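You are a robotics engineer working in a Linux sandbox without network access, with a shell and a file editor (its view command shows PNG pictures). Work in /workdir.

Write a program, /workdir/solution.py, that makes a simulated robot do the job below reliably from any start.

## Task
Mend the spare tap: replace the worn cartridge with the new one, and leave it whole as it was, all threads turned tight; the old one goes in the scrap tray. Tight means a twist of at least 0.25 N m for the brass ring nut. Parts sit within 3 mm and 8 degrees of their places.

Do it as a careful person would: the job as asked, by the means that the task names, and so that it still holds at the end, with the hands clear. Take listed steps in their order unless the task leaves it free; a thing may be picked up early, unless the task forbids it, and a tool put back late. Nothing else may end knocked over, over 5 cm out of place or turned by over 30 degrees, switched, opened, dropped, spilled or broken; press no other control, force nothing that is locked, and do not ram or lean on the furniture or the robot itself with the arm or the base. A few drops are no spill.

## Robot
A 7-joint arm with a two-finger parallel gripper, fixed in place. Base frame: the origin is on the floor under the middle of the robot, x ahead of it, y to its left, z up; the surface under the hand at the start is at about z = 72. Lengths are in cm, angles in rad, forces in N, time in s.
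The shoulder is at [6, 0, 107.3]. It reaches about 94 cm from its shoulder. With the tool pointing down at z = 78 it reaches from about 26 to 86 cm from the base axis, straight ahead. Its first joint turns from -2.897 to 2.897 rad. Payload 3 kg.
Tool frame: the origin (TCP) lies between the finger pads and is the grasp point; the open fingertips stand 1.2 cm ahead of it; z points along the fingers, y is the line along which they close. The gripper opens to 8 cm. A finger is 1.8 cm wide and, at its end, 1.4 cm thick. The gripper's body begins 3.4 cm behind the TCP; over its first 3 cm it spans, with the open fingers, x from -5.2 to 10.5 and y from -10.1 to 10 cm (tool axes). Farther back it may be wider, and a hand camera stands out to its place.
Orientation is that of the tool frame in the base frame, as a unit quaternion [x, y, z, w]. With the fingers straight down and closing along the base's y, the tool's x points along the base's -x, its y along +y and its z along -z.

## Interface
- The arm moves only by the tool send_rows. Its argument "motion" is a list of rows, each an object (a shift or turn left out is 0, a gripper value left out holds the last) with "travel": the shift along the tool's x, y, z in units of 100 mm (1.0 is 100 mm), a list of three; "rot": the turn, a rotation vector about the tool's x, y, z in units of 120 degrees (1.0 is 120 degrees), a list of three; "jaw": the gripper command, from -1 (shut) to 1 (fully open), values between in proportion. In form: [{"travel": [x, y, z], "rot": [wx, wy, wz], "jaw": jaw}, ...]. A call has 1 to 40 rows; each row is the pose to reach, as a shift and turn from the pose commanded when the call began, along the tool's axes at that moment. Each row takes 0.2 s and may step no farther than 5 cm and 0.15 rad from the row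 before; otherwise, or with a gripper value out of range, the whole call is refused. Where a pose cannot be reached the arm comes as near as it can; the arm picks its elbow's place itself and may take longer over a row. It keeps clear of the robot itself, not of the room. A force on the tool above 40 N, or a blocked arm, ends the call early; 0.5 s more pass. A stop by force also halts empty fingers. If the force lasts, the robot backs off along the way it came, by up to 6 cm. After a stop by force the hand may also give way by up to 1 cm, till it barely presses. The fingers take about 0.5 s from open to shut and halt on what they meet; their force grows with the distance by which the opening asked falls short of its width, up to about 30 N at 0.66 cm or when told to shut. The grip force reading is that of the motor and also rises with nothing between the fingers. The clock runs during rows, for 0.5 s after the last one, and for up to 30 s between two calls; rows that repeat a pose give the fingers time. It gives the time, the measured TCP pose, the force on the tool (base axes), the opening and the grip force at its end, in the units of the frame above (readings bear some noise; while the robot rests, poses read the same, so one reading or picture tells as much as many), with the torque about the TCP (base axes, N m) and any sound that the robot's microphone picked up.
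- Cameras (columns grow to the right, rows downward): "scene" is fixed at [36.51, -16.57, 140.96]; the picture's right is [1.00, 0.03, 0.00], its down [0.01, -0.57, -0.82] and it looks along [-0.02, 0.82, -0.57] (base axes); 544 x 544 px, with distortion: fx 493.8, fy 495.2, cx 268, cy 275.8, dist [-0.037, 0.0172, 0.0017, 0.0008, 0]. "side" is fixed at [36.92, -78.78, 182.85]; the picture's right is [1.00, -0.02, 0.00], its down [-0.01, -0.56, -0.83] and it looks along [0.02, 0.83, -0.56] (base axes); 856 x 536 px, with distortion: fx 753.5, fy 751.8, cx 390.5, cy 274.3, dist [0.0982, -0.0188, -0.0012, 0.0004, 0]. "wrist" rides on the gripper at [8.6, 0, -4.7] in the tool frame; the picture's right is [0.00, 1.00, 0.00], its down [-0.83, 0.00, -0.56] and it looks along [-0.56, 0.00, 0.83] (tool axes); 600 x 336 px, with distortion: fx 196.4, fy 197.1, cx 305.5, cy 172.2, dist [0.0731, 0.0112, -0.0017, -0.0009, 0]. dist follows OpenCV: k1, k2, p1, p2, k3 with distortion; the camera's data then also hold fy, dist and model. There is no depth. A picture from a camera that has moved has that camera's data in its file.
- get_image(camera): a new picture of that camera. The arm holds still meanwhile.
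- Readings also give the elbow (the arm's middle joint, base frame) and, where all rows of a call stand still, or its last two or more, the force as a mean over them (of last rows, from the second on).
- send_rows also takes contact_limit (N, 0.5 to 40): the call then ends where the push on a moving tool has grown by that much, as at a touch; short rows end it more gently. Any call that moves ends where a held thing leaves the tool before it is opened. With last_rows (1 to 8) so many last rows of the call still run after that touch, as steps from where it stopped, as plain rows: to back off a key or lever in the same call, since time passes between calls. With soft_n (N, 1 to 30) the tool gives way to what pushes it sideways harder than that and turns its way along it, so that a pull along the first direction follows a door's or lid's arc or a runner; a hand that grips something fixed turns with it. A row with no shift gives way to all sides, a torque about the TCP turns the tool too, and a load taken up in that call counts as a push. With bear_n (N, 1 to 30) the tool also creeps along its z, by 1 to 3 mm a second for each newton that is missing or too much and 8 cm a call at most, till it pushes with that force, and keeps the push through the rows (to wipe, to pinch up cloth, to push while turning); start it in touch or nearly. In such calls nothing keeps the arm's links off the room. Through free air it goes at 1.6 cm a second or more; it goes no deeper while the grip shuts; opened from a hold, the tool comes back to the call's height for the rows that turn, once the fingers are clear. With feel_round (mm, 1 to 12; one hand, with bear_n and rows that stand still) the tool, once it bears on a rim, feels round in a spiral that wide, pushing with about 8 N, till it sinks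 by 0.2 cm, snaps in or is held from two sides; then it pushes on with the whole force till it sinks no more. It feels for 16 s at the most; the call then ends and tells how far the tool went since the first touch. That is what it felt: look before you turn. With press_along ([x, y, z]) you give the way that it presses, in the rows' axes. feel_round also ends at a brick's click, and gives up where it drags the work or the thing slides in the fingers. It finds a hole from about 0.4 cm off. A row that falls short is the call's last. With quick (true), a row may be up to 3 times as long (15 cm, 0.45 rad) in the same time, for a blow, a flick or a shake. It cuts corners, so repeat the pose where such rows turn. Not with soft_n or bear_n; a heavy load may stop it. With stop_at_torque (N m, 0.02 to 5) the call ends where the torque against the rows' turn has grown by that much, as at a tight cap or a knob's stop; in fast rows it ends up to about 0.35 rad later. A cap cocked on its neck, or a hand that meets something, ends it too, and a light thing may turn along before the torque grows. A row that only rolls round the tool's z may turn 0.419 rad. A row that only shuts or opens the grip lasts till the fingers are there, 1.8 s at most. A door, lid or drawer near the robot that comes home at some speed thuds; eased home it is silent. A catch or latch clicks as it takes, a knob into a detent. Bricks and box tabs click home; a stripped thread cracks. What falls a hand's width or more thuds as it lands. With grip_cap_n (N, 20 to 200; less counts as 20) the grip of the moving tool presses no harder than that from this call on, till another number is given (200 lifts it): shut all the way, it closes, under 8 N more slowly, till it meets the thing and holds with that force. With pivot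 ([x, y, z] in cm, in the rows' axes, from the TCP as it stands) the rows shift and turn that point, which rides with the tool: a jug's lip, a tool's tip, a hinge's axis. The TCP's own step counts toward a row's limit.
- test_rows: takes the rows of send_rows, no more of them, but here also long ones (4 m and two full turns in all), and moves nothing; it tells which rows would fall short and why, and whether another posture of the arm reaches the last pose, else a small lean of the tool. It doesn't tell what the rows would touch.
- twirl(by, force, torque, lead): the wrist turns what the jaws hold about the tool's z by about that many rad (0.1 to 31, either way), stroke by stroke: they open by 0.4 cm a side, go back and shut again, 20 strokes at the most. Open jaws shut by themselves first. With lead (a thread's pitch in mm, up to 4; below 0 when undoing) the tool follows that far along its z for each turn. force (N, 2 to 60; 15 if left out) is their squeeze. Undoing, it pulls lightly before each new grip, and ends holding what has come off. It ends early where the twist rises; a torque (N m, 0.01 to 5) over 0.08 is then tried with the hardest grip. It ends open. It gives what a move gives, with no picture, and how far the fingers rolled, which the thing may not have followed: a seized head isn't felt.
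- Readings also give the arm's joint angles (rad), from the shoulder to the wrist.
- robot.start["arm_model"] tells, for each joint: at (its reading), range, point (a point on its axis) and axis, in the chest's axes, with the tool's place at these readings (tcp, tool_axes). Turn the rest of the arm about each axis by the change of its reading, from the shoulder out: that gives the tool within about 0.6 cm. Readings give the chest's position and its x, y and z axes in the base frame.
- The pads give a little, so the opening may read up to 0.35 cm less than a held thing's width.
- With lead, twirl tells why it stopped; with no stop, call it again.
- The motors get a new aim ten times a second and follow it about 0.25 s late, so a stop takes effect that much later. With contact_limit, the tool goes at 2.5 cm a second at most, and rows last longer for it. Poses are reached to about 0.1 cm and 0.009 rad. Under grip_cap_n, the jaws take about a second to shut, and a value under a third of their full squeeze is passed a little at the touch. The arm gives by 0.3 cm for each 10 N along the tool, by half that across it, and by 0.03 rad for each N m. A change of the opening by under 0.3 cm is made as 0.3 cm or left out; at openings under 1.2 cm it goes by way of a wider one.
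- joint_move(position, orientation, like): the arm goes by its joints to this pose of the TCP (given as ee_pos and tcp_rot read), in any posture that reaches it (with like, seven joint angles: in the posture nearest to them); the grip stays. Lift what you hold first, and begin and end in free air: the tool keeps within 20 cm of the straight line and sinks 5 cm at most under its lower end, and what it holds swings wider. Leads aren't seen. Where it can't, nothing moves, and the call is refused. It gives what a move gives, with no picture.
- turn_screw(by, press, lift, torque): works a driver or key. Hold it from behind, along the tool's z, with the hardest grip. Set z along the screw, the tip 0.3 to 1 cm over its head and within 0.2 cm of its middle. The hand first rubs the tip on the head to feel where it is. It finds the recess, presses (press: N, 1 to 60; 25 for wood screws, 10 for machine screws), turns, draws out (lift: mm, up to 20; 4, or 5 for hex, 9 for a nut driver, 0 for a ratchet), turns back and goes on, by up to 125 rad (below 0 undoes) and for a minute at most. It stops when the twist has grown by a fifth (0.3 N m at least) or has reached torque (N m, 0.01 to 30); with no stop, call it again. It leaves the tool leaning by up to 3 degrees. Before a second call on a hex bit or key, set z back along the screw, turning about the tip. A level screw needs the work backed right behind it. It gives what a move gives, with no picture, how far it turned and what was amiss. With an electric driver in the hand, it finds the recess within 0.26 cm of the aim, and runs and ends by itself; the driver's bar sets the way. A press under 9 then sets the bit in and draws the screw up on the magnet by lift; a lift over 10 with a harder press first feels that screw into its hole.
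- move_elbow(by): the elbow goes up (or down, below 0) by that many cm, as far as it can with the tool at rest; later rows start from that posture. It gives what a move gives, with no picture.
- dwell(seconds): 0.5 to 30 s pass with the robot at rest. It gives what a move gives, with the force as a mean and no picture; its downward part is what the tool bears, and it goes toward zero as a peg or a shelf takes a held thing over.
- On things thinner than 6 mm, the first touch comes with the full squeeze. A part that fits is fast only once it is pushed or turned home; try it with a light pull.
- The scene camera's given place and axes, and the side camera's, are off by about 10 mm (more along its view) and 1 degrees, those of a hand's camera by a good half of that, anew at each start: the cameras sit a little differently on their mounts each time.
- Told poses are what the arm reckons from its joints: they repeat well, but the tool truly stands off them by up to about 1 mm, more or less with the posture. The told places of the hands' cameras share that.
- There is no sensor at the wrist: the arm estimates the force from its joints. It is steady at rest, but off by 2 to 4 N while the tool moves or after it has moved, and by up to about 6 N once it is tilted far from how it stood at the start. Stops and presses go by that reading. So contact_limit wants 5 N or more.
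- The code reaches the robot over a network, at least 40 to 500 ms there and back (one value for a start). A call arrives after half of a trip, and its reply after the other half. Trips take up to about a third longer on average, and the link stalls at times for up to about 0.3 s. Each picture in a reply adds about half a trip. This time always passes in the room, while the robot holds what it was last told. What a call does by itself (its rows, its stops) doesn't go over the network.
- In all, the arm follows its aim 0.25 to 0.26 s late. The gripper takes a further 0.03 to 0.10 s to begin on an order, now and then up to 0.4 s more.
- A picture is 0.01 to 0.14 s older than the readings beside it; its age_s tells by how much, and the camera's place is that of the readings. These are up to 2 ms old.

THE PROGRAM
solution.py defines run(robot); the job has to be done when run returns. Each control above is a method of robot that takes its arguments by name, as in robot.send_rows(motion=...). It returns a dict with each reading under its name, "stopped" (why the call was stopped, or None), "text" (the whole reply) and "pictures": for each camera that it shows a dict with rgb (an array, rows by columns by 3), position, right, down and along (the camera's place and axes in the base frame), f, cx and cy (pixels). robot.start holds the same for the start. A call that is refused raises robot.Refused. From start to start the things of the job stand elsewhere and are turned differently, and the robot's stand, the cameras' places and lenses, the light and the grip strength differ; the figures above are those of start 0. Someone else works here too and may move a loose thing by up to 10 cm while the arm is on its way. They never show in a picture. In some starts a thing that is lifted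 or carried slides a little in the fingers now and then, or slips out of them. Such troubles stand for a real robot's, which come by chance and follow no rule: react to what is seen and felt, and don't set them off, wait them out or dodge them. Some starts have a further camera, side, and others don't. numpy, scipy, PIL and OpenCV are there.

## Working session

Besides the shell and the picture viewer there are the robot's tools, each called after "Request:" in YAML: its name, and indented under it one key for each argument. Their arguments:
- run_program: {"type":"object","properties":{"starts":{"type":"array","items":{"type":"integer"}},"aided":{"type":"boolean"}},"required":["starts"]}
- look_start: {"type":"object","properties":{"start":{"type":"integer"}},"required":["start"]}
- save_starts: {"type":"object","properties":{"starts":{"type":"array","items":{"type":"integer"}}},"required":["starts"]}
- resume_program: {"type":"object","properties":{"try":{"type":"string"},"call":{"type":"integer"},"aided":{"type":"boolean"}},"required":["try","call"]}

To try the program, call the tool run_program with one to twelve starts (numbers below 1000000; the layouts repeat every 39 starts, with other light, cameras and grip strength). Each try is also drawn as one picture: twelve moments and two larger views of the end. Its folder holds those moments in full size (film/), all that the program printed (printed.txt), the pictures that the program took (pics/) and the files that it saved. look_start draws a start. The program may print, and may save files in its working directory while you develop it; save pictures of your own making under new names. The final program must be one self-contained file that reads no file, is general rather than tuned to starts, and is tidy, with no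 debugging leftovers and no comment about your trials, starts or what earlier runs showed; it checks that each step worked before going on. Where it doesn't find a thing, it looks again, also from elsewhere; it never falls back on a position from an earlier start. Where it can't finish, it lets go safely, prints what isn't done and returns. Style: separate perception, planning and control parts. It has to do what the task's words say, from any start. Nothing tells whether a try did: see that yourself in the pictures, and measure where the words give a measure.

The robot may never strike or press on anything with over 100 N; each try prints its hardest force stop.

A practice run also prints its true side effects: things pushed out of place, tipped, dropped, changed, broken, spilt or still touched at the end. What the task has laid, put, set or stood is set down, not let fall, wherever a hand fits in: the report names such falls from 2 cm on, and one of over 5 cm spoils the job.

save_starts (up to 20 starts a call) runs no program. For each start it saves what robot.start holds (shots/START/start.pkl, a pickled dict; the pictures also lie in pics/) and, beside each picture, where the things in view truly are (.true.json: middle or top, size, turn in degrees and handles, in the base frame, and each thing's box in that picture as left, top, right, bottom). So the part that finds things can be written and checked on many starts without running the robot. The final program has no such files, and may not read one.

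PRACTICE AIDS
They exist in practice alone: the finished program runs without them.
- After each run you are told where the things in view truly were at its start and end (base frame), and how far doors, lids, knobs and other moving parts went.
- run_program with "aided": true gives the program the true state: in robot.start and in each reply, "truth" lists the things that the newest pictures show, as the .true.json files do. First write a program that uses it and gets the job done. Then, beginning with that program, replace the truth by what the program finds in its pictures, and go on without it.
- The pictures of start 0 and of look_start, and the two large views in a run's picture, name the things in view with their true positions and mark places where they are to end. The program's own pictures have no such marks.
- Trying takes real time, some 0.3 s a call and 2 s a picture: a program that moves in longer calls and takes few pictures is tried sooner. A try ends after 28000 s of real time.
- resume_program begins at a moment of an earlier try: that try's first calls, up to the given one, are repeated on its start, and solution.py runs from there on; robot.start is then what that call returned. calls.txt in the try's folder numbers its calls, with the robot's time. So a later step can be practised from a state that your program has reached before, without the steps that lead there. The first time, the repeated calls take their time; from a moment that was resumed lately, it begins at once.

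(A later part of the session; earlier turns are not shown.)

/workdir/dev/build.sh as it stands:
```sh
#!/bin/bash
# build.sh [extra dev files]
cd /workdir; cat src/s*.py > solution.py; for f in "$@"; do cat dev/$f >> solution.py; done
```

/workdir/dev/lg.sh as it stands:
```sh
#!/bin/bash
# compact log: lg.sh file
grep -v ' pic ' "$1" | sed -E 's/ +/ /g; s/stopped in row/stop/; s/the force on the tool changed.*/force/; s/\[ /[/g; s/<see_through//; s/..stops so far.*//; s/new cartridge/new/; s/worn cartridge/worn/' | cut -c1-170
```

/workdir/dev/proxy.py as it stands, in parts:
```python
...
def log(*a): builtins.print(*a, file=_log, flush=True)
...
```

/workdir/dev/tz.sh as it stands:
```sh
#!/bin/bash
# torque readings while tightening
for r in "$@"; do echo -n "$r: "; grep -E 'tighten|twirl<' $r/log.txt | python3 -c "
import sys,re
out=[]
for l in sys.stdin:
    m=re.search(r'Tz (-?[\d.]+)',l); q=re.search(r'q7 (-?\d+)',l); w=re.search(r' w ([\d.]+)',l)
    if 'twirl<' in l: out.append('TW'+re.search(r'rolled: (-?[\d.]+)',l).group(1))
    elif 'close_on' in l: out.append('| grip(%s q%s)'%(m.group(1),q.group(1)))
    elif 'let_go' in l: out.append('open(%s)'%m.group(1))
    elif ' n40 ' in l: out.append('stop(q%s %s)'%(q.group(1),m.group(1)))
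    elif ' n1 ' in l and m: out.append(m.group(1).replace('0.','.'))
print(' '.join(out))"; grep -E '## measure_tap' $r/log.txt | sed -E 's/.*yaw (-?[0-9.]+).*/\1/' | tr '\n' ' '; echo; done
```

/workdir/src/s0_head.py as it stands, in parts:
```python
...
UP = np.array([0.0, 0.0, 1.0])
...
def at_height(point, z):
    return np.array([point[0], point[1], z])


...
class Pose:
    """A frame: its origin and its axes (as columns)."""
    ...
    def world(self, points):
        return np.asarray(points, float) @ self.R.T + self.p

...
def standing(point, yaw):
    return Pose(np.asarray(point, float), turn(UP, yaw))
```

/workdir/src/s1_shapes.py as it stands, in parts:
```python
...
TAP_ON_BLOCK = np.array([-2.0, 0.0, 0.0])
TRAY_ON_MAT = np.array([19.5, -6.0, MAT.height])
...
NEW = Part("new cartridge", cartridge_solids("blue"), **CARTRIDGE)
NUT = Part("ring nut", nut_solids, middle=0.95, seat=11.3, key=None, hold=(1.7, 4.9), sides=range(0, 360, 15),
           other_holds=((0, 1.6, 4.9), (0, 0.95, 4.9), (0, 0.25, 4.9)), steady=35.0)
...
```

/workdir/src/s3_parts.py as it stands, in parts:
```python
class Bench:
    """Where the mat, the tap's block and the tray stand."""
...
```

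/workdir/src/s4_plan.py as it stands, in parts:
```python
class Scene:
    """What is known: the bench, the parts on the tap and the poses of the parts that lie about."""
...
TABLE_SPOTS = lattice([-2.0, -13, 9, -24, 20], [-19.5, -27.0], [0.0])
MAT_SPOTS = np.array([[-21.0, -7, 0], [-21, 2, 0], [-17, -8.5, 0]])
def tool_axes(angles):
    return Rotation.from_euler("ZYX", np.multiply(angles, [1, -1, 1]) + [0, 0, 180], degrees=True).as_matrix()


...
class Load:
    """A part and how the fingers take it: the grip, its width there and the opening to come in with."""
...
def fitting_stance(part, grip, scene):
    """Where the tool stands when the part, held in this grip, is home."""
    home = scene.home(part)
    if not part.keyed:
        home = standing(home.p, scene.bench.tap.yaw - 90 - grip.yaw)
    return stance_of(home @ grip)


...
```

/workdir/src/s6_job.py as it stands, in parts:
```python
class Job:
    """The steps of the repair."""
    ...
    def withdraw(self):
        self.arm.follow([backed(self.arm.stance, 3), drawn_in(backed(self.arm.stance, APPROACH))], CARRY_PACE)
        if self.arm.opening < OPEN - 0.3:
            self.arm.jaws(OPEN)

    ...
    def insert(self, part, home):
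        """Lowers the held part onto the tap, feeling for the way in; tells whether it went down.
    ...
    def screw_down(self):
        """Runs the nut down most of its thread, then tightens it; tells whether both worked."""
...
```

```bash
cd /workdir; cat src/s1_shapes.py
```

```text
# ----------------------------------------------------------------------------------------------
# Shapes
# ----------------------------------------------------------------------------------------------

TABLE_Z = 72.0


@dataclass
class Slab:
    """A flat box with rounded edges; its frame lies in the middle of its underside."""

    length: float
    width: float
    height: float
    corner: float
    top_round: float
    foot_round: float

    def inset(self, local):
        """How far points lie inside the plan of the slab; negative outside."""
        return (np.array([self.length, self.width]) / 2 - np.abs(local[..., :2])).min(-1)

    def corners(self):
        return lattice([-0.5, 0.5], [-0.5, 0.5], [0.0, 1.0]) * [self.length, self.width, self.height]

    def outline(self, eye, count):
        """Points of the outline seen from `eye`, with their directions along and across it."""
        half = np.array([self.length, self.width, 0.0]) / 2
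        out = np.repeat([[0.0, -1, 0], [1, 0, 0], [0, 1, 0], [-1, 0, 0]], count, 0)
        along = np.cross(UP, out)
        share = np.tile((np.arange(count) + 0.5) * 2 / count - 1, 4)[:, None]
        points = out * half + along * (half - self.corner) * share
        near = ((eye - points) * out).sum(1) > 0
        radius = np.where(near, self.foot_round, self.top_round)[:, None]
        points = points - radius * out
        points[:, 2] = np.where(near, self.foot_round, self.height - self.top_round)
        across = unit(np.cross(along, points - eye))
        across *= np.sign((across * out).sum(1))[:, None]
        return points + radius * across, along, across


MAT = Slab(52.0, 24.0, 1.0, 2.5, 0.29, 0.12)
BLOCK = Slab(17.0, 12.0, 4.6, 0.7, 0.65, 0.56)
TRAY = Slab(11.0, 10.0, 2.2, 1.5, 0.1, 0.3)
MAT_Z = TABLE_Z + MAT.height
BLOCK_TOP_Z = MAT_Z + 4.5
TRAY_FLOOR_Z = MAT_Z + 0.4
TRAY_WALL = 0.6
TAP_ON_BLOCK = np.array([-2.0, 0.0, 0.0])
TRAY_ON_MAT = np.array([19.5, -6.0, MAT.height])
WORK_MIDDLE, WORK_HALF = np.array([0.0, -10.0]), np.array([44.0, 24.0])


def drum(points, radius, low, high, rounding=0.0):
    """Signed distance from an upright cylinder with a rounded top edge."""
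    out = np.hypot(points[..., 0], points[..., 1]) - radius + rounding
    over = points[..., 2] - high + rounding
    shell = np.hypot(np.maximum(out, 0), np.maximum(over, 0)) + np.minimum(np.maximum(out, over), 0)
    return np.maximum(shell - rounding, low - points[..., 2])


def brick(points, centre, half):
    return (np.abs(points - centre) - half).max(-1)


def lever_solids(points):
    """The lever has its blade towards x."""
    cap = np.linalg.norm(points - [0, 0, -0.45], axis=-1) - 3.95
    side = drum(points, 2.2, 0, 9) + 0.2 * np.clip(points[..., 2] - 1.95, 0, 1) ** 2
    hub = np.maximum(np.maximum(side, cap), -drum(points, 1.3, -1, 1.0))
    flat = (points - [1.8, 0, 2.7]) @ turn([0, -1, 0], 9.5)
    blade = np.maximum(drum(flat - np.clip(flat * [1, 0, 0], 0, 7.4), 1.15, -0.6, 0), -flat[..., 0])
    return {"chrome": np.minimum(hub, blade)}


def dome_solids(points):
    hollow = np.minimum(drum(points, 2.5, -1, 2.1), drum(points, 1.3, -1, 9))
    return {"chrome": np.maximum(drum(points, 2.75, 0, 2.55, 0.6), -hollow)}


def nut_solids(points):
    hollow = np.minimum(drum(points, 2.0, -1, 1.5), drum(points, 1.3, -1, 9))
    return {"brass": np.maximum(drum(points, 2.42, 0, 1.9), -hollow)}


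def cartridge_solids(colour):
    """A cartridge has its rib towards x."""
    def solids(points):
        body = np.minimum(drum(points, 1.75, 0, 3.6), drum(points, 1.2, 0, 5.0))
        stem, rib = brick(points, [0, 0, 5.9], [0.45, 0.45, 1.0]), brick(points, [1.7, 0, 1.6], [0.25, 0.2, 1.5])
        return {colour: body, "white": np.minimum(stem, rib)}
    return solids


class Skin:
    """Points spread evenly over a part, with their normals, materials and lines of sight."""

    SIGHTS = unit(lattice(*[np.linspace(-1, 1, 8)] * 3))

    def __init__(self, solids, spacing):
        def distance(points):
            return np.min(list(solids(points).values()), 0)

        def slope(points):
            return unit(np.stack([distance(points + d) - distance(points - d) for d in 0.01 * np.eye(3)], -1))

        askew = turn(unit(np.array([1.0, 2.0, 3.0])), 50)
        cells = lattice(*[span(12, 3 * spacing)] * 3) @ askew
        cells = cells[np.abs(distance(cells)) < 3 * spacing]
        grid = (cells[:, None] + lattice(*[span(spacing, spacing)] * 3) @ askew).reshape(-1, 3)
        points = grid[np.abs(distance(grid)) < spacing / 2]
        self.normals = slope(points)
        points = points - self.normals * distance(points)[:, None]
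        on_face = np.abs(distance(points)) < 0.01
        self.points, self.normals = points[on_face], self.normals[on_face]
        self.materials = list(solids(self.points))
        self.material = np.argmin(list(solids(self.points).values()), 0)
        self.weight = spacing ** 2 * np.where(np.array(self.materials)[self.material] == "white", 3.0, 1.0)
        self.open = self.normals @ self.SIGHTS.T > -0.2
        for length in (0.5, 0.9, 1.4, 2.0, 2.7, 3.5, 4.5):
            self.open &= distance((self.points + 0.1 * self.normals)[:, None] + length * self.SIGHTS) > 0
        self.inner = (self.normals[:, :2] * self.points[:, :2]).sum(1) < -1.5

    def clear(self, directions):
        """Whether the part itself leaves each point in sight from its direction."""
        cube = directions / np.abs(directions).max(-1, keepdims=True)
        cell = np.rint((cube + 1) * 3.5).astype(int) @ [64, 8, 1]
        return self.open[np.arange(len(self.points)), cell]


@dataclass(eq=False)
class Part:
    """A part of the tap; its frame lies in the middle of its foot.

    `middle` is the height of its bulk, `seat` that of its foot over the tap's when it is home,
    and `key` the azimuth that it must have on the tap, if any. `hold` is the height and width at
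    which the fingers take it for fitting, from one of its `sides`; `other_holds` serve to move it
    and are given as x, height and width.
    Let go, it rights itself from a tilt of up to `steady`.
    """

    name: str
    solids: object
    middle: float
    seat: float
    key: object
    hold: tuple
    sides: range
    other_holds: tuple
    steady: float

    def __post_init__(self):
        self.coarse, self.fine = Skin(self.solids, 0.6), Skin(self.solids, 0.22)
        self.centre = self.middle * UP
        self.radius = np.linalg.norm(self.fine.points - self.centre, axis=1).max()
        self.keyed = self.key is not None


CARTRIDGE = dict(middle=2.2, seat=9.2, key=-90.0, hold=(6.35, 0.9), sides=range(0, 360, 90),
                 other_holds=((0, 2.4, 3.5), (0, 5.2, 2.4), (0, 6.6, 1.05)), steady=12.0)
WORN = Part("worn cartridge", cartridge_solids("brown"), **CARTRIDGE)
NEW = Part("new cartridge", cartridge_solids("blue"), **CARTRIDGE)
NUT = Part("ring nut", nut_solids, middle=0.95, seat=11.3, key=None, hold=(1.7, 4.9), sides=range(0, 360, 15),
           other_holds=((0, 1.6, 4.9), (0, 0.95, 4.9), (0, 0.25, 4.9)), steady=35.0)
DOME = Part("dome", dome_solids, middle=1.3, seat=11.2, key=None, hold=(1.85, 5.5), sides=range(0, 360, 15),
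            other_holds=((0, 1.7, 5.5), (0, 0.85, 5.5)), steady=35.0)
LEVER = Part("lever", lever_solids, middle=2.0, seat=13.85, key=0.0, hold=(1.75, 4.4), sides=range(0, 360, 180),
             other_holds=((0, 1.75, 4.4), (0, 0.8, 4.4), (4.0, 2.8, 2.3)), steady=25.0)


def block_of(low, high, step):
    """Points that fill a box."""
    return lattice(*[np.linspace(a, b, int(np.ceil((b - a) / step)) + 1) for a, b in zip(low, high)])


def rod(start, end, radius):
    """Points that fill a level-ended rod."""
    disc = block_of([-radius, -radius, 0], [radius, radius, 0], 0.3)
    disc = disc[np.linalg.norm(disc, axis=1) <= radius]
    return (np.linspace(start, end, 30)[:, None] + disc).reshape(-1, 3)


def shell_of(box, step):
    """Points on the faces of a box, given by its lowest and highest corner."""
    points = block_of(*box, step)
    return points[(np.isclose(points, box[0]) | np.isclose(points, box[1])).any(1)]


FINGER_BOXES = np.array([[[-0.9, 0, -1.0], [0.9, 1.4, 1.2]], [[-1.1, 0.3, -3.4], [1.1, 2.8, -1.3]]])
PALM_BOXES = np.array([[[-3.2, -10.1, -9], [3.2, 10.1, -3.4]], [[3.2, -2, -11], [10.5, 2, -3.5]],
                       [[-5.25, -6, -9], [0, 6, -4.5]]])
FINGER = np.vstack([shell_of(box, 0.5) for box in FINGER_BOXES])
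PALM = np.vstack([shell_of(box, 1.0) for box in PALM_BOXES] + [shell_of([[-5.2, -5.2, -28], [5.2, 5.2, -9]], 1.8)])


def fingers(opening):
    """Points of each of the two fingers, in the tool's frame."""
    return [(FINGER + [0, opening / 2, 0]) * [1, side, 1] for side in (-1, 1)]


def hand(*openings):
    """Points of the whole hand with the fingers at each of these openings, in the tool's frame."""
    return np.vstack([PALM] + [finger for opening in openings for finger in fingers(opening)])


def gap_to_hand(points, opening):
    """How near the points, given in the tool's frame, come to the hand."""
    folded = np.column_stack([points[:, 0], np.abs(points[:, 1]), points[:, 2]])
    boxes = np.vstack([PALM_BOXES, FINGER_BOXES + [0, opening / 2, 0]])
    return min(brick(folded, (low + high) / 2, (high - low) / 2).min() for low, high in boxes)


TAP_BODY = rod([0, 0, 4.5], [0, 0, 12.6], 2.9)
TAP_TOP = rod([0, 0, 12.6], [0, 0, 18.0], 2.9)
SPOUT = np.vstack([rod([2, 0, 8.3], [16, 0, 11.8], 1.3), rod([2, 0, 6.1], [16, 0, 8.0], 1.3)])
LEAFLET = block_of([-34, 0, 0], [32, 26, 0], 0.3)
LEAFLET = LEAFLET + [0, 13, MAT.height] + np.outer(np.minimum(2.0 * LEAFLET[:, 1], 28), UP)
```

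```bash
cd /workdir; cat src/s4_plan.py
```

```text
class Scene:
    """What is known: the bench, the parts on the tap and the poses of the parts that lie about."""

    def __init__(self, bench):
        self.bench = bench
        self.stack = [WORN, NUT, DOME, LEVER]
        self.loose = {}
        self.bare = []
        self.rib_seen = False

    def home(self, part):
        return self.bench.tap @ standing(part.seat * UP, part.key or 0.0)

    def fixtures(self):
        return [self.bench.tap.world(TAP_BODY), self.bench.tap.world(SPOUT), self.bench.mat.world(LEAFLET)]

    def clouds(self, without=None):
        poses = {**{part: self.home(part) for part in self.stack}, **self.loose}
        return [pose.world(part.fine.points) for part, pose in poses.items() if part is not without]

    def neighbours(self, part):
        """The other parts that lie within a hand's reach of this one, outside the tray."""
        middle = self.loose[part].world(part.centre)
        return [other for other, pose in self.loose.items() if other is not part and not self.in_tray(other)
                and np.linalg.norm((pose.world(other.coarse.points) - middle)[:, :2], axis=1).min() < 7]

    def in_tray(self, part):
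        return part in self.loose and TRAY.inset(self.bench.tray.local(self.loose[part].world(part.centre))) > 1.5


# ----------------------------------------------------------------------------------------------
# Planning
#
# A stance is a pose of the tool as six numbers: x, y, z, the azimuth of the camera's side of the
# hand, the pitch that lifts the camera, and the roll. A grip is the tool's pose in a part's frame.
# ----------------------------------------------------------------------------------------------

SHOULDER = np.array([6.0, 0.0, 107.3])
WRIST_BACK, WRIST_ASIDE, ARM_LENGTH = 21.0, 8.8, 71.6
WRIST_ZERO, WRIST_LOW, WRIST_HIGH = 184.0, -184.0, 104.0
OPEN = 8.0
CLEARANCE = 2.5
APPROACH = 7.0
GREATEST_DROP = 1.6
TABLE_SPOTS = lattice([-2.0, -13, 9, -24, 20], [-19.5, -27.0], [0.0])
MAT_SPOTS = np.array([[-21.0, -7, 0], [-21, 2, 0], [-17, -8.5, 0]])


def tool_axes(angles):
    return Rotation.from_euler("ZYX", np.multiply(angles, [1, -1, 1]) + [0, 0, 180], degrees=True).as_matrix()


def frame_of(stance):
    return Pose(stance[:3], tool_axes(stance[3:]))


def stance_of(pose, wrist=(WRIST_LOW + WRIST_HIGH) / 2):
    """The stance for a pose, wound so that the wrist's last joint comes nearest to `wrist`."""
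    azimuth, pitch, roll = Rotation.from_matrix(pose.R).as_euler("ZYX", degrees=True)
    near = azimuth_of(pose.p - SHOULDER) + WRIST_ZERO - wrist
    return np.r_[pose.p, near + wrap(azimuth - near), -pitch, wrap(roll - 180)]


def downward(point, azimuth):
    return stance_of(Pose(point, tool_axes([azimuth, 0, 0])))


def overhead(bearing):
    """A stance high over the table, at this bearing from the shoulder."""
    return downward(SHOULDER + 55 * heading(bearing) + 3 * UP, bearing + WRIST_ZERO)


def backed(stance, by):
    """The stance drawn back along the tool."""
    return stance - np.r_[by * frame_of(stance).R[:, 2], 0, 0, 0]


def raised(stance, by):
    return stance + np.r_[by * UP, 0, 0, 0]


def spaced(stances, shift, angle, most=None):
    """Stances evenly along a way, from end to end, at most this far apart or at `most` so many."""
    change = np.abs(np.diff(stances, axis=0))
    steps = np.maximum(np.linalg.norm(change[:, :3], axis=1) / shift, change[:, 3:].sum(1) / angle)
    marks = np.r_[0, np.cumsum(steps + 1e-6)]
    even = np.linspace(0, marks[-1], min(int(np.ceil(marks[-1])) + 1, most or np.inf))
    return np.column_stack([np.interp(even, marks, column) for column in np.transpose(stances)])


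def wrist_angle(stance):
    return azimuth_of(stance[:3] - SHOULDER) + WRIST_ZERO - stance[3]


def overstretch(stance):
    """How much longer the arm would have to be for this stance."""
    along = frame_of(stance).R[:, 2]
    to_shoulder = SHOULDER - stance[:3] + WRIST_BACK * along
    aside = to_shoulder - (to_shoulder @ along) * along
    return np.linalg.norm(to_shoulder - WRIST_ASIDE * unit(aside)) - ARM_LENGTH


def reachable(stance, spare=0.5):
    return overstretch(stance) < -spare and WRIST_LOW < wrist_angle(stance) < WRIST_HIGH


def approachable(stance, spare):
    """Whether the arm gets along the tool's axis to a stance with this much length to spare."""
    return reachable(stance, spare) and reachable(backed(stance, APPROACH), spare)


def drawn_in(stance):
    """The stance, brought towards the robot as far as needed to reach it."""
    for _ in range(3):
        stance = stance - np.r_[max(overstretch(stance), 0) * heading(azimuth_of(stance[:3] - SHOULDER)), 0, 0, 0]
    return stance


class Relief:
    """The heights of everything on the table: `tight` as they are, `wide` with room all round.

    `gaps` tells how far it is from each place to the nearest thing that stands there.
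    """

    CELL, HALF = 0.25, 60.0

    def __init__(self, scene, without=None):
        self.frame = scene.bench.mat
        steps = span(self.HALF, self.CELL)
        heights = scene.bench.ground(self.frame.world(lattice(steps, steps, [0.0]))).reshape(len(steps), -1)
        points = np.vstack(scene.fixtures() + scene.clouds(without))
        np.maximum.at(heights, self.cells(points), points[:, 2])
        self.tight, self.wide = (cv2.dilate(heights, disc(size)) for size in (5, 15))
        self.gaps = self.CELL * cv2.distanceTransform((heights < MAT_Z + 0.5).astype(np.uint8), cv2.DIST_L2, 5)

    def cells(self, points):
        local = np.clip(self.frame.local(points)[..., :2], -self.HALF, self.HALF)
        index = np.rint((local + self.HALF) / self.CELL).astype(int)
        return index[..., 0], index[..., 1]

    def rise(self, stances, body, heights):
        """How far the tool must rise from each stance for the body to be clear of the heights."""
        stances = np.atleast_2d(stances)
        points = body @ tool_axes(stances[:, 3:]).transpose(0, 2, 1) + stances[:, None, :3]
        return (heights[self.cells(points)] - points[..., 2]).max(1)

    def route(self, start, goal, opening, load):
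        """Stances that lead from `start` to over `goal`, clear of everything; a load is kept low.

        The hand stands upright for any larger turn, which keeps the wrist from its limits.
        """
        body, level = hand(opening), max(start[2], goal[2])
        if load:
            body, level = np.vstack([body, load.points]), min(start[2], goal[2])
        corners = [start, goal]
        if abs(goal[3] - start[3]) > 30:
            corners[1:1] = [np.r_[stance[:4], 0, 0] for stance in corners]
        way = spaced(corners, 1.0, 4.0)
        way[:, 2] = level
        way = np.vstack([way, goal])
        for _ in range(2):
            way = np.array([drawn_in(stance) for stance in way])
            way[:, 2] += np.maximum(self.rise(way, body, self.wide) + CLEARANCE, 0)
        way[:-1, 2] = maximum_filter1d(way[:-1, 2], 3)
        return way


@dataclass(eq=False)
class Load:
    """A part and how the fingers take it: the grip, its width there and the opening to come in with."""

    part: Part
    grip: Pose
    width: float
    opening: float = OPEN

    @property
    def points(self):
        return self.grip.local(self.part.coarse.points)


def opening_for(width):
    return min(width + 3.1, OPEN)


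def with_room(load, pose, relief):
    """The load with an opening that lets the hand come along its own axis and close on it, or None."""
    stance, points = stance_of(pose @ load.grip), load.grip.local(load.part.fine.points)
    backs = np.linspace(0, APPROACH, 5)
    if gap_to_hand(points, load.width + 0.7) < 0.05:
        return None
    for opening in (opening_for(load.width), load.width + 1.4):
        if (relief.rise([backed(stance, by) for by in backs], hand(opening, load.width), relief.tight).max() <= 0
                and min(gap_to_hand(points + by * UP, opening) for by in backs) > 0.25):
            return replace(load, opening=opening)
    return None


def fitting_load(part, scene):
    """The best way to take a part that stands upright for fitting, or None if there is none."""
    pose, (height, width) = scene.loose[part], part.hold
    if pose.tilt > 5:
        return None
    options = []
    for side in part.sides:
        grip = Pose(height * UP, tool_axes([side, 0, 0]))
        pick, fit = stance_of(pose @ grip), fitting_stance(part, grip, scene)
        if reachable(pick) and abs(wrist_angle(fit)) < 125:
            turned = 0 if part.keyed else abs(wrap(side))
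            options.append((abs(wrist_angle(pick)) + abs(wrist_angle(fit)) + 2 * turned, side, grip))
    relief = Relief(scene, part)
    loads = (with_room(Load(part, grip, width), pose, relief) for *_, grip in sorted(options))
    return next(filter(None, loads), None)


def fitting_stance(part, grip, scene):
    """Where the tool stands when the part, held in this grip, is home."""
    home = scene.home(part)
    if not part.keyed:
        home = standing(home.p, scene.bench.tap.yaw - 90 - grip.yaw)
    return stance_of(home @ grip)


def parking_spots(part, scene, near):
    """Bare places with room for the part, the handiest first: near, off the mat and not by the table's edge."""
    def cost(spot):
        depth = scene.bench.mat.local(spot)[1]
        return np.linalg.norm((spot - near)[:2]) + 15 * (depth > -12) + 30 * (depth < -22)

    others = np.vstack(scene.clouds(part) + scene.fixtures()[:2])
    return sorted((spot for spot in scene.bare if reachable(downward(spot + 4 * UP, 0), 2.0)
                   and np.linalg.norm((others - spot)[:, :2], axis=1).min() > part.radius + 3.5), key=cost)


def tray_spots(scene):
    return list(scene.bench.tray.world([[0, 0, 0], [0, -1, 0], [1, -1, 0], [0, -2, 0]]))


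@dataclass
class Landing:
    """Where to let a part go: the stance, the part's pose there and how far it is off the ground."""

    stance: np.ndarray
    pose: Pose
    drop: float


def landings(load, pitch, azimuths, spots, scene, relief):
    """Ways to set down a held part with the tool at this pitch, in the order of the spots."""
    points, body = load.points, hand(opening_for(load.width), load.width)
    for spot, azimuth in product(spots, azimuths):
        axes = tool_axes([azimuth, pitch, 0])
        point = spot - axes @ load.grip.local(load.part.centre)
        stance = stance_of(Pose(at_height(point, scene.bench.ground(spot) - (points @ axes[2]).min()), axes))
        on_the_level = relief.rise(stance, points, relief.tight)[0] < 0.05
        drop = max(relief.rise(stance, body, relief.tight)[0] + 0.1, 0)
        stance = raised(stance, drop)
        if on_the_level and drop < GREATEST_DROP and approachable(stance, 1 + abs(pitch) / 20):
            yield Landing(stance, frame_of(stance) @ load.grip.inverse(), drop)


def any_grips(part, pose, sides):
    """Grips across a part as it lies, from these sides of it, each with the tool's lean to the part and its stance."""
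    leans = np.arange(-180, 180, 7.5)
    for (x, height, width), side in product(part.other_holds, sides):
        for lean, axes in zip(leans, tool_axes(lattice([side], leans, [0]))):
            grip = Pose(np.array([x, 0, height]), axes)
            tool = pose @ grip
            if tool.R[2, 2] < -0.35 and abs(tool.R[2, 1]) < 0.45 and approachable(stance := stance_of(tool), 0.2):
                yield Load(part, grip, width), lean, stance


def tilt_cost(part, before, after):
    """How good it is to leave a part at this tilt; None if it would be no use."""
    if after <= part.steady:
        return 60 * after / part.steady
    if before > 115 and 75 <= after <= 92:
        return 200 + abs(after - 85)
    return 400 + abs(after - before) if abs(after - before) < 16 else None


def leads_on(pose):
    """Whether a part left like this points where the wrist can go to stand it up."""
    return not 60 < pose.tilt < 120 or -140 < wrist_angle(downward(pose.p, azimuth_of(pose.R[:, 2]))) < 80


def shifts(part, scene, spots, upright, sides):
    """Ways to move a part to one of the spots, the best first, as (load, landings).

    If it is to be `upright`, the hand pitches between taking it and setting it down. One that
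    lies on its head gets only as far as its side in one go.
    """
    pose, relief = scene.loose[part], Relief(scene, part)
    pitches = np.arange(-30, 86, 7.5)
    ups = tool_axes(lattice([0], pitches, [0]))[:, 2]
    options = []
    for load, lean, pick in any_grips(part, pose, sides):
        effort = 0.5 * abs(pick[4]) + 3 * abs(pick[5]) + 0.05 * abs(wrist_angle(pick))
        effort += np.sum((load.grip.p - part.centre) ** 2) + 3 * max(overstretch(pick) + 6, 0)
        heights = load.points @ ups.T
        for pitch, top_heavy in zip(pitches, heights.mean(0) - heights.min(0)):
            tilt = abs(wrap(pitch - lean))
            cost = tilt_cost(part, pose.tilt, tilt) if upright else 3 * min(tilt, abs(tilt - 90))
            if cost is not None:
                cost += effort + 10 * top_heavy + 0.3 * abs(pitch) + 2 * max(pitch - 60, 0)
                options.append((cost, load, pitch))
    roomy = {}
    for _, load, pitch in sorted(options, key=lambda option: option[0]):
        if load not in roomy:
            roomy[load] = with_room(load, pose, relief)
        if roomy[load]:
            turns = [15, 180, -15, 45] if pitch > 10 else [-90, -45, -135, 180, 0, 45]
            found = landings(load, pitch, scene.bench.mat.yaw + np.array(turns), spots, scene, relief)
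            found = list(islice((each for each in found if leads_on(each.pose) or not upright), 15))
            if found:
                yield roomy[load], sorted(found, key=lambda landing: round(landing.drop, 1))[:4]


def pushes(points, bench, relief):
    """Level shifts that take these points into the open and within reach, the best first."""
    def gaps(push):
        return relief.gaps[relief.cells(points + push)]

    def worth(push):
        strain = overstretch(downward(points.mean(0) + push + 2 * UP, 0))
        return min(gaps(push).min(), 5) + min(gaps(push).mean(), 7) - max(strain + 6, 0)

    def free(push):
        narrowest = min(gaps(share * push).min() for share in np.linspace(0.1, 1, 10))
        return (narrowest >= min(gaps(0).min() - 0.3, 0.5) and bench.within(points + push, 5).all()
                and bench.ground(points + push).mean() < bench.ground(points).mean() + 0.05)

    options = (length * heading(azimuth) for length in (3, 6, 9) for azimuth in range(0, 360, 15))
    return sorted(filter(free, options), key=worth, reverse=True)


def nudges(part, scene):
    """Ways to push a part that can't be gripped with the shut fingers, as the first and last stance."""
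    pose, relief, body = scene.loose[part], Relief(scene, part), hand(0)
    points, middle = pose.world(part.coarse.points), pose.world(part.centre)
    backs = np.linspace(0, APPROACH, 5)
    for push in pushes(points, scene.bench, relief):
        way = unit(push)
        in_line = points[np.abs((points - middle) @ np.cross(UP, way)) < 1.5]
        rear = at_height(middle - ((middle - in_line) @ way).max() * way, points[:, 2].min() + 1.5)
        for pitch, lead, side in product((0, 20, -20, 40), (1.7, 2.4, 3.3), (0, 180, 90, -90, 45, -45, 135, -135)):
            first = stance_of(Pose(rear - lead * way, tool_axes([azimuth_of(way) + side, pitch, 0])))
            along = first + np.outer(np.linspace(0, 1, 8), np.r_[push + 0.5 * way, 0, 0, 0])
            lift = relief.rise([*along, *(backed(first, by) for by in backs)], body, relief.tight).max() + 0.2
            first, last = raised(first, lift), raised(along[-1], lift)
            if (lift < 1.4 and first[2] < in_line[:, 2].max() + 0.4 and approachable(first, 0.7) and reachable(last)
                    and min(gap_to_hand(frame_of(first).local(points) + by * UP, 0) for by in backs) > 0.3):
                yield first, last
                break
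```

```bash
cd /workdir; cat > dev/resume148.py <<'EOF'


def _run(robot):
    job = Job(robot)
    tap = standing([40.71, 67.47, 73.0], -44.9)
    block = tap @ standing(-TAP_ON_BLOCK, 0)
    mat = standing(at_height(block.p, 72.0), -45)
    job.scout.scene = sc = Scene(Bench(mat, block, mat @ standing(TRAY_ON_MAT, 0)))
    sc.bare = list(mat.world(TABLE_SPOTS)) + list(mat.world(MAT_SPOTS))
    sc.stack = [NEW]
    job.arm.load = Load(NUT, Pose(NUT.hold[0] * UP, tool_axes([0, 0, 0])), 4.9)
    home = fitting_stance(NUT, job.arm.load.grip, sc)
    ok = job.insert(NUT, home); log('insert', ok)
    if ok:
        sc.stack.append(NUT)
        log('screw', job.screw_down())
    job.withdraw()
EOF
dev/build.sh proxy.py resume148.py; grep -n "class Bench" -A28 src/s*.py | head -40
```

```text
src/s3_parts.py:2:class Bench:
src/s3_parts.py-3-    """Where the mat, the tap's block and the tray stand."""
src/s3_parts.py-4-
src/s3_parts.py-5-    def __init__(self, mat, block, tray):
src/s3_parts.py-6-        self.mat, self.block, self.tray = mat, block, tray
src/s3_parts.py-7-
src/s3_parts.py-8-    @property
src/s3_parts.py-9-    def tap(self):
src/s3_parts.py-10-        return Pose(self.block.world(TAP_ON_BLOCK), self.block.R)
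src/s3_parts.py-11-
src/s3_parts.py-12-    def within(self, points, margin=0.0):
src/s3_parts.py-13-        """Whether points lie over the stretch of table in front of the leaflet, by this margin."""
src/s3_parts.py-14-        return (np.abs(self.mat.local(points)[..., :2] - WORK_MIDDLE) < WORK_HALF - margin).all(-1)
src/s3_parts.py-15-
src/s3_parts.py-16-    def ground(self, points, margin=0.0):
src/s3_parts.py-17-        """Height of what lies under the points, with every step widened by `margin`."""
src/s3_parts.py-18-        height = np.where(MAT.inset(self.mat.local(points)) > -margin, MAT_Z, TABLE_Z)
src/s3_parts.py-19-        in_tray = TRAY.inset(self.tray.local(points))
src/s3_parts.py-20-        height = np.where(in_tray > -margin, MAT_Z + TRAY.height, height)
src/s3_parts.py-21-        height = np.where(in_tray > TRAY_WALL + margin, TRAY_FLOOR_Z, height)
src/s3_parts.py-22-        return np.where(BLOCK.inset(self.block.local(points)) > -margin, BLOCK_TOP_Z, height)
src/s3_parts.py-23-
src/s3_parts.py-24-
src/s3_parts.py-25-@dataclass
src/s3_parts.py-26-class Sighting:
src/s3_parts.py-27-    """A part's pose as fitted to views, with its mark and the area of it that they bear out."""
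src/s3_parts.py-28-
src/s3_parts.py-29-    part: Part
src/s3_parts.py-30-    pose: Pose
```

Request:
resume_program:
  try: "055_start148"
  call: 165
  aided: true

```text
start 148: the program ran to its end; ended at 515 s after 80 calls; force stops 0; side effects: none; picture: runs/057_start148/film.png
truly, at the start (base frame, cm): new cartridge middle [30.3, 71.9, 76.5], turned -178.0 degrees; chrome dome middle [40.7, 67.5, 85.5], turned -45.0 degrees; chrome lever middle [43.5, 64.7, 89.0], turned -45.0 degrees; scrap tray top [51.6, 48.1, 73.4], turned -45.0 degrees
truly, at the end (base frame, cm): new cartridge middle [40.6, 67.5, 85.7], turned -45.0 degrees; brass ring nut middle [40.7, 67.5, 85.2], turned 144.0 degrees; chrome dome middle [24.9, 62.7, 73.8], turned -51.0 degrees; chrome lever middle [29.8, 50.8, 74.2], turned -45.0 degrees; worn cartridge middle [51.7, 48.1, 76.9], turned 0.0 degrees; scrap tray top [51.6, 48.1, 73.4], turned -45.0 degrees; spare tap middle [44.4, 63.8, 79.3], turned -45.0 degrees; green work board middle [42.1, 66.1, 72.5], turned -45.0 degrees; scrap tray middle [51.6, 48.1, 74.1], turned -45.0 degrees; tap leaflet middle [59.6, 89.0, 85.3], turned -47.0 degrees
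```

```bash
cd /workdir; dev/lg.sh runs/057_start148/log.txt | head -30 | cut -c1-150; dev/tz.sh runs/057_start148; dev/build.sh proxy.py
```

```text
 1 t367 travel<insert<_run n2 [-0. -0.04 93.31] [225 0 0] q3 13 q7 23 F[0 -1 0] w 4.65 
 2 t372 feel<insert<_run n20 [0. 0.01 87. ] [225 0 0] q3 13 q7 23 F[0 0 2] w 4.65 stop 18: force
 3 t373 feel<on_thread<insert n10 [0.01 0.04 87.01] [225 0 0] q3 13 q7 23 F[0 0 1] w 4.65 stop 4: force
 4 t374 on_thread<insert<_run n2 [0.04 0.04 87.01] [225 0 0] q3 13 q7 23 F[0 0 2] w 4.65 
insert True
 5 t376 jaws<let_go<screw_down n3 [0.04 0.04 87.01] [225 0 0] q3 13 q7 23 F[0 0 2] w 7.95 
 6 t377 travel<measure_tap<screw_down n4 [-0.07 -0.03 96.03] [225 0 0] q3 14 q7 23 F[0 -1 1] w 7.95 
 ## measure_tap tap [40.76 66.98 73. ] yaw -45.1 | err [0.07 -0.54] -0.1 0.2s
 8 t379 travel<screw_down<_run n3 [-0. 0.07 89.91] [225 0 0] q3 13 q7 23 F[0 0 1] w 7.95 
 9 t381 feel<screw_down<_run n6 [-0.03 -0.04 86.57] [225 0 0] q3 13 q7 23 F[0 -1 2] w 7.95 
 10 t448 twirl<screw_down<_run n0 [-0.41 0.31 86.17] [134 0 0] q3 -4 q7 107 F[0 0 1] w 7.10 ['fingers rolled: 17.279', 'strokes: 7']
 11 t450 roll<tighten<screw_down n9 [-0.38 0.29 86.17] [322 0 0] q3 27 q7 -67 F[0 -1 0] w 7.10 Tz -0.18 
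 12 t452 jaws<close_on<tighten n3 [-0.38 0.31 86.16] [321 0 0] q3 27 q7 -67 F[-1 -1 0] w 4.78 Tz -0.12 
 13 t453 roll<tighten<screw_down n1 [-0.38 0.31 86.16] [319 0 0] q3 27 q7 -65 F[0 -4 2] w 4.78 off[-0.11 0.04 0.11] tilt 0 Tz 0.00 
 14 t454 roll<tighten<screw_down n1 [-0.38 0.31 86.16] [317 0 0] q3 27 q7 -63 F[0 -4 1] w 4.78 off[-0.1 0.04 0.11] tilt 0 Tz -0.03 
 15 t455 roll<tighten<screw_down n1 [-0.38 0.31 86.16] [315 0 0] q3 26 q7 -61 F[0 -3 1] w 4.78 off[-0.1 0.05 0.11] tilt 0 Tz -0.08 
 16 t455 roll<tighten<screw_down n1 [-0.38 0.31 86.16] [313 0 0] q3 26 q7 -60 F[1 0 -2] w 4.78 off[-0.1 0.05 0.11] tilt 0 Tz -0.13 
 17 t456 roll<tighten<screw_down n1 [-0.38 0.31 86.16] [311 0 0] q3 26 q7 -58 F[-1 1 -2] w 4.78 off[-0.1 0.05 0.11] tilt 0 Tz -0.12 
 18 t457 roll<tighten<screw_down n1 [-0.38 0.3 86.16] [309 0 0] q3 25 q7 -56 F[0 2 -1] w 4.78 off[-0.09 0.05 0.11] tilt 0 Tz -0.06 
 19 t458 roll<tighten<screw_down n1 [-0.38 0.3 86.16] [307 0 0] q3 25 q7 -54 F[0 2 -1] w 4.78 off[-0.09 0.06 0.11] tilt 0 Tz -0.10 
 20 t459 roll<tighten<screw_down n1 [-0.38 0.3 86.15] [305 0 0] q3 25 q7 -52 F[-2 -2 0] w 4.78 off[-0.09 0.06 0.1 ] tilt 0 Tz -0.01 
 21 t460 roll<tighten<screw_down n1 [-0.38 0.3 86.15] [303 0 0] q3 24 q7 -50 F[0 -3 1] w 4.78 off[-0.09 0.06 0.1 ] tilt 0 Tz 0.04 
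 22 t461 roll<tighten<screw_down n1 [-0.38 0.3 86.15] [301 0 0] q3 24 q7 -48 F[0 1 -1] w 4.78 off[-0.08 0.07 0.1 ] tilt 0 Tz -0.09 
 23 t461 roll<tighten<screw_down n1 [-0.38 0.3 86.15] [299 0 0] q3 24 q7 -47 F[-1 1 0] w 4.78 off[-0.08 0.07 0.1 ] tilt 0 Tz -0.09 
 24 t462 roll<tighten<screw_down n1 [-0.38 0.3 86.15] [297 0 0] q3 23 q7 -45 F[-1 -1 1] w 4.78 off[-0.08 0.07 0.1 ] tilt 0 Tz -0.16 
 25 t463 roll<tighten<screw_down n1 [-0.38 0.3 86.15] [295 0 0] q3 23 q7 -43 F[-2 -3 1] w 4.78 off[-0.08 0.07 0.1 ] tilt 0 Tz -0.09 
 26 t464 roll<tighten<screw_down n1 [-0.38 0.3 86.15] [293 0 0] q3 23 q7 -41 F[-1 -3 2] w 4.78 off[-0.07 0.08 0.1 ] tilt 0 Tz -0.05 
 27 t465 roll<tighten<screw_down n1 [-0.38 0.3 86.15] [291 0 0] q3 22 q7 -39 F[-1 -2 2] w 4.78 off[-0.07 0.08 0.1 ] tilt 0 Tz 0.04 
 28 t466 roll<tighten<screw_down n1 [-0.38 0.3 86.15] [289 0 0] q3 22 q7 -37 F[-2 -2 2] w 4.78 off[-0.07 0.08 0.1 ] tilt 0 Tz -0.02 
 29 t467 roll<tighten<screw_down n1 [-0.39 0.29 86.15] [287 0 0] q3 22 q7 -35 F[-2 -1 1] w 4.78 off[-0.06 0.07 0.1 ] tilt 0 Tz -0.07 
runs/057_start148: TW17.279 | grip(-0.12 q-67) .00 -.03 -.08 -.13 -.12 -.06 -.10 -.01 .04 -.09 -.09 -.16 -.09 -.05 .04 -.02 -.07 -.02 .03 .06 -.06 .01 .04 -.08 -.11 -.17 -.10 -.20 -.16 -.25 -.06 -.09 -.18 .02 -.04 -.09 -.13 -.12 -.17 -.24 -.15 .08 .04 .06 -.02 .08 -.06 -.10 .05 .06 -.07 -.05 -.13 -.15 -.14 -.07 -.16 -.21 -.18 -.20 -.04 .12 .05 .21 .20 .57 open(0.08)
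-45.1 
```

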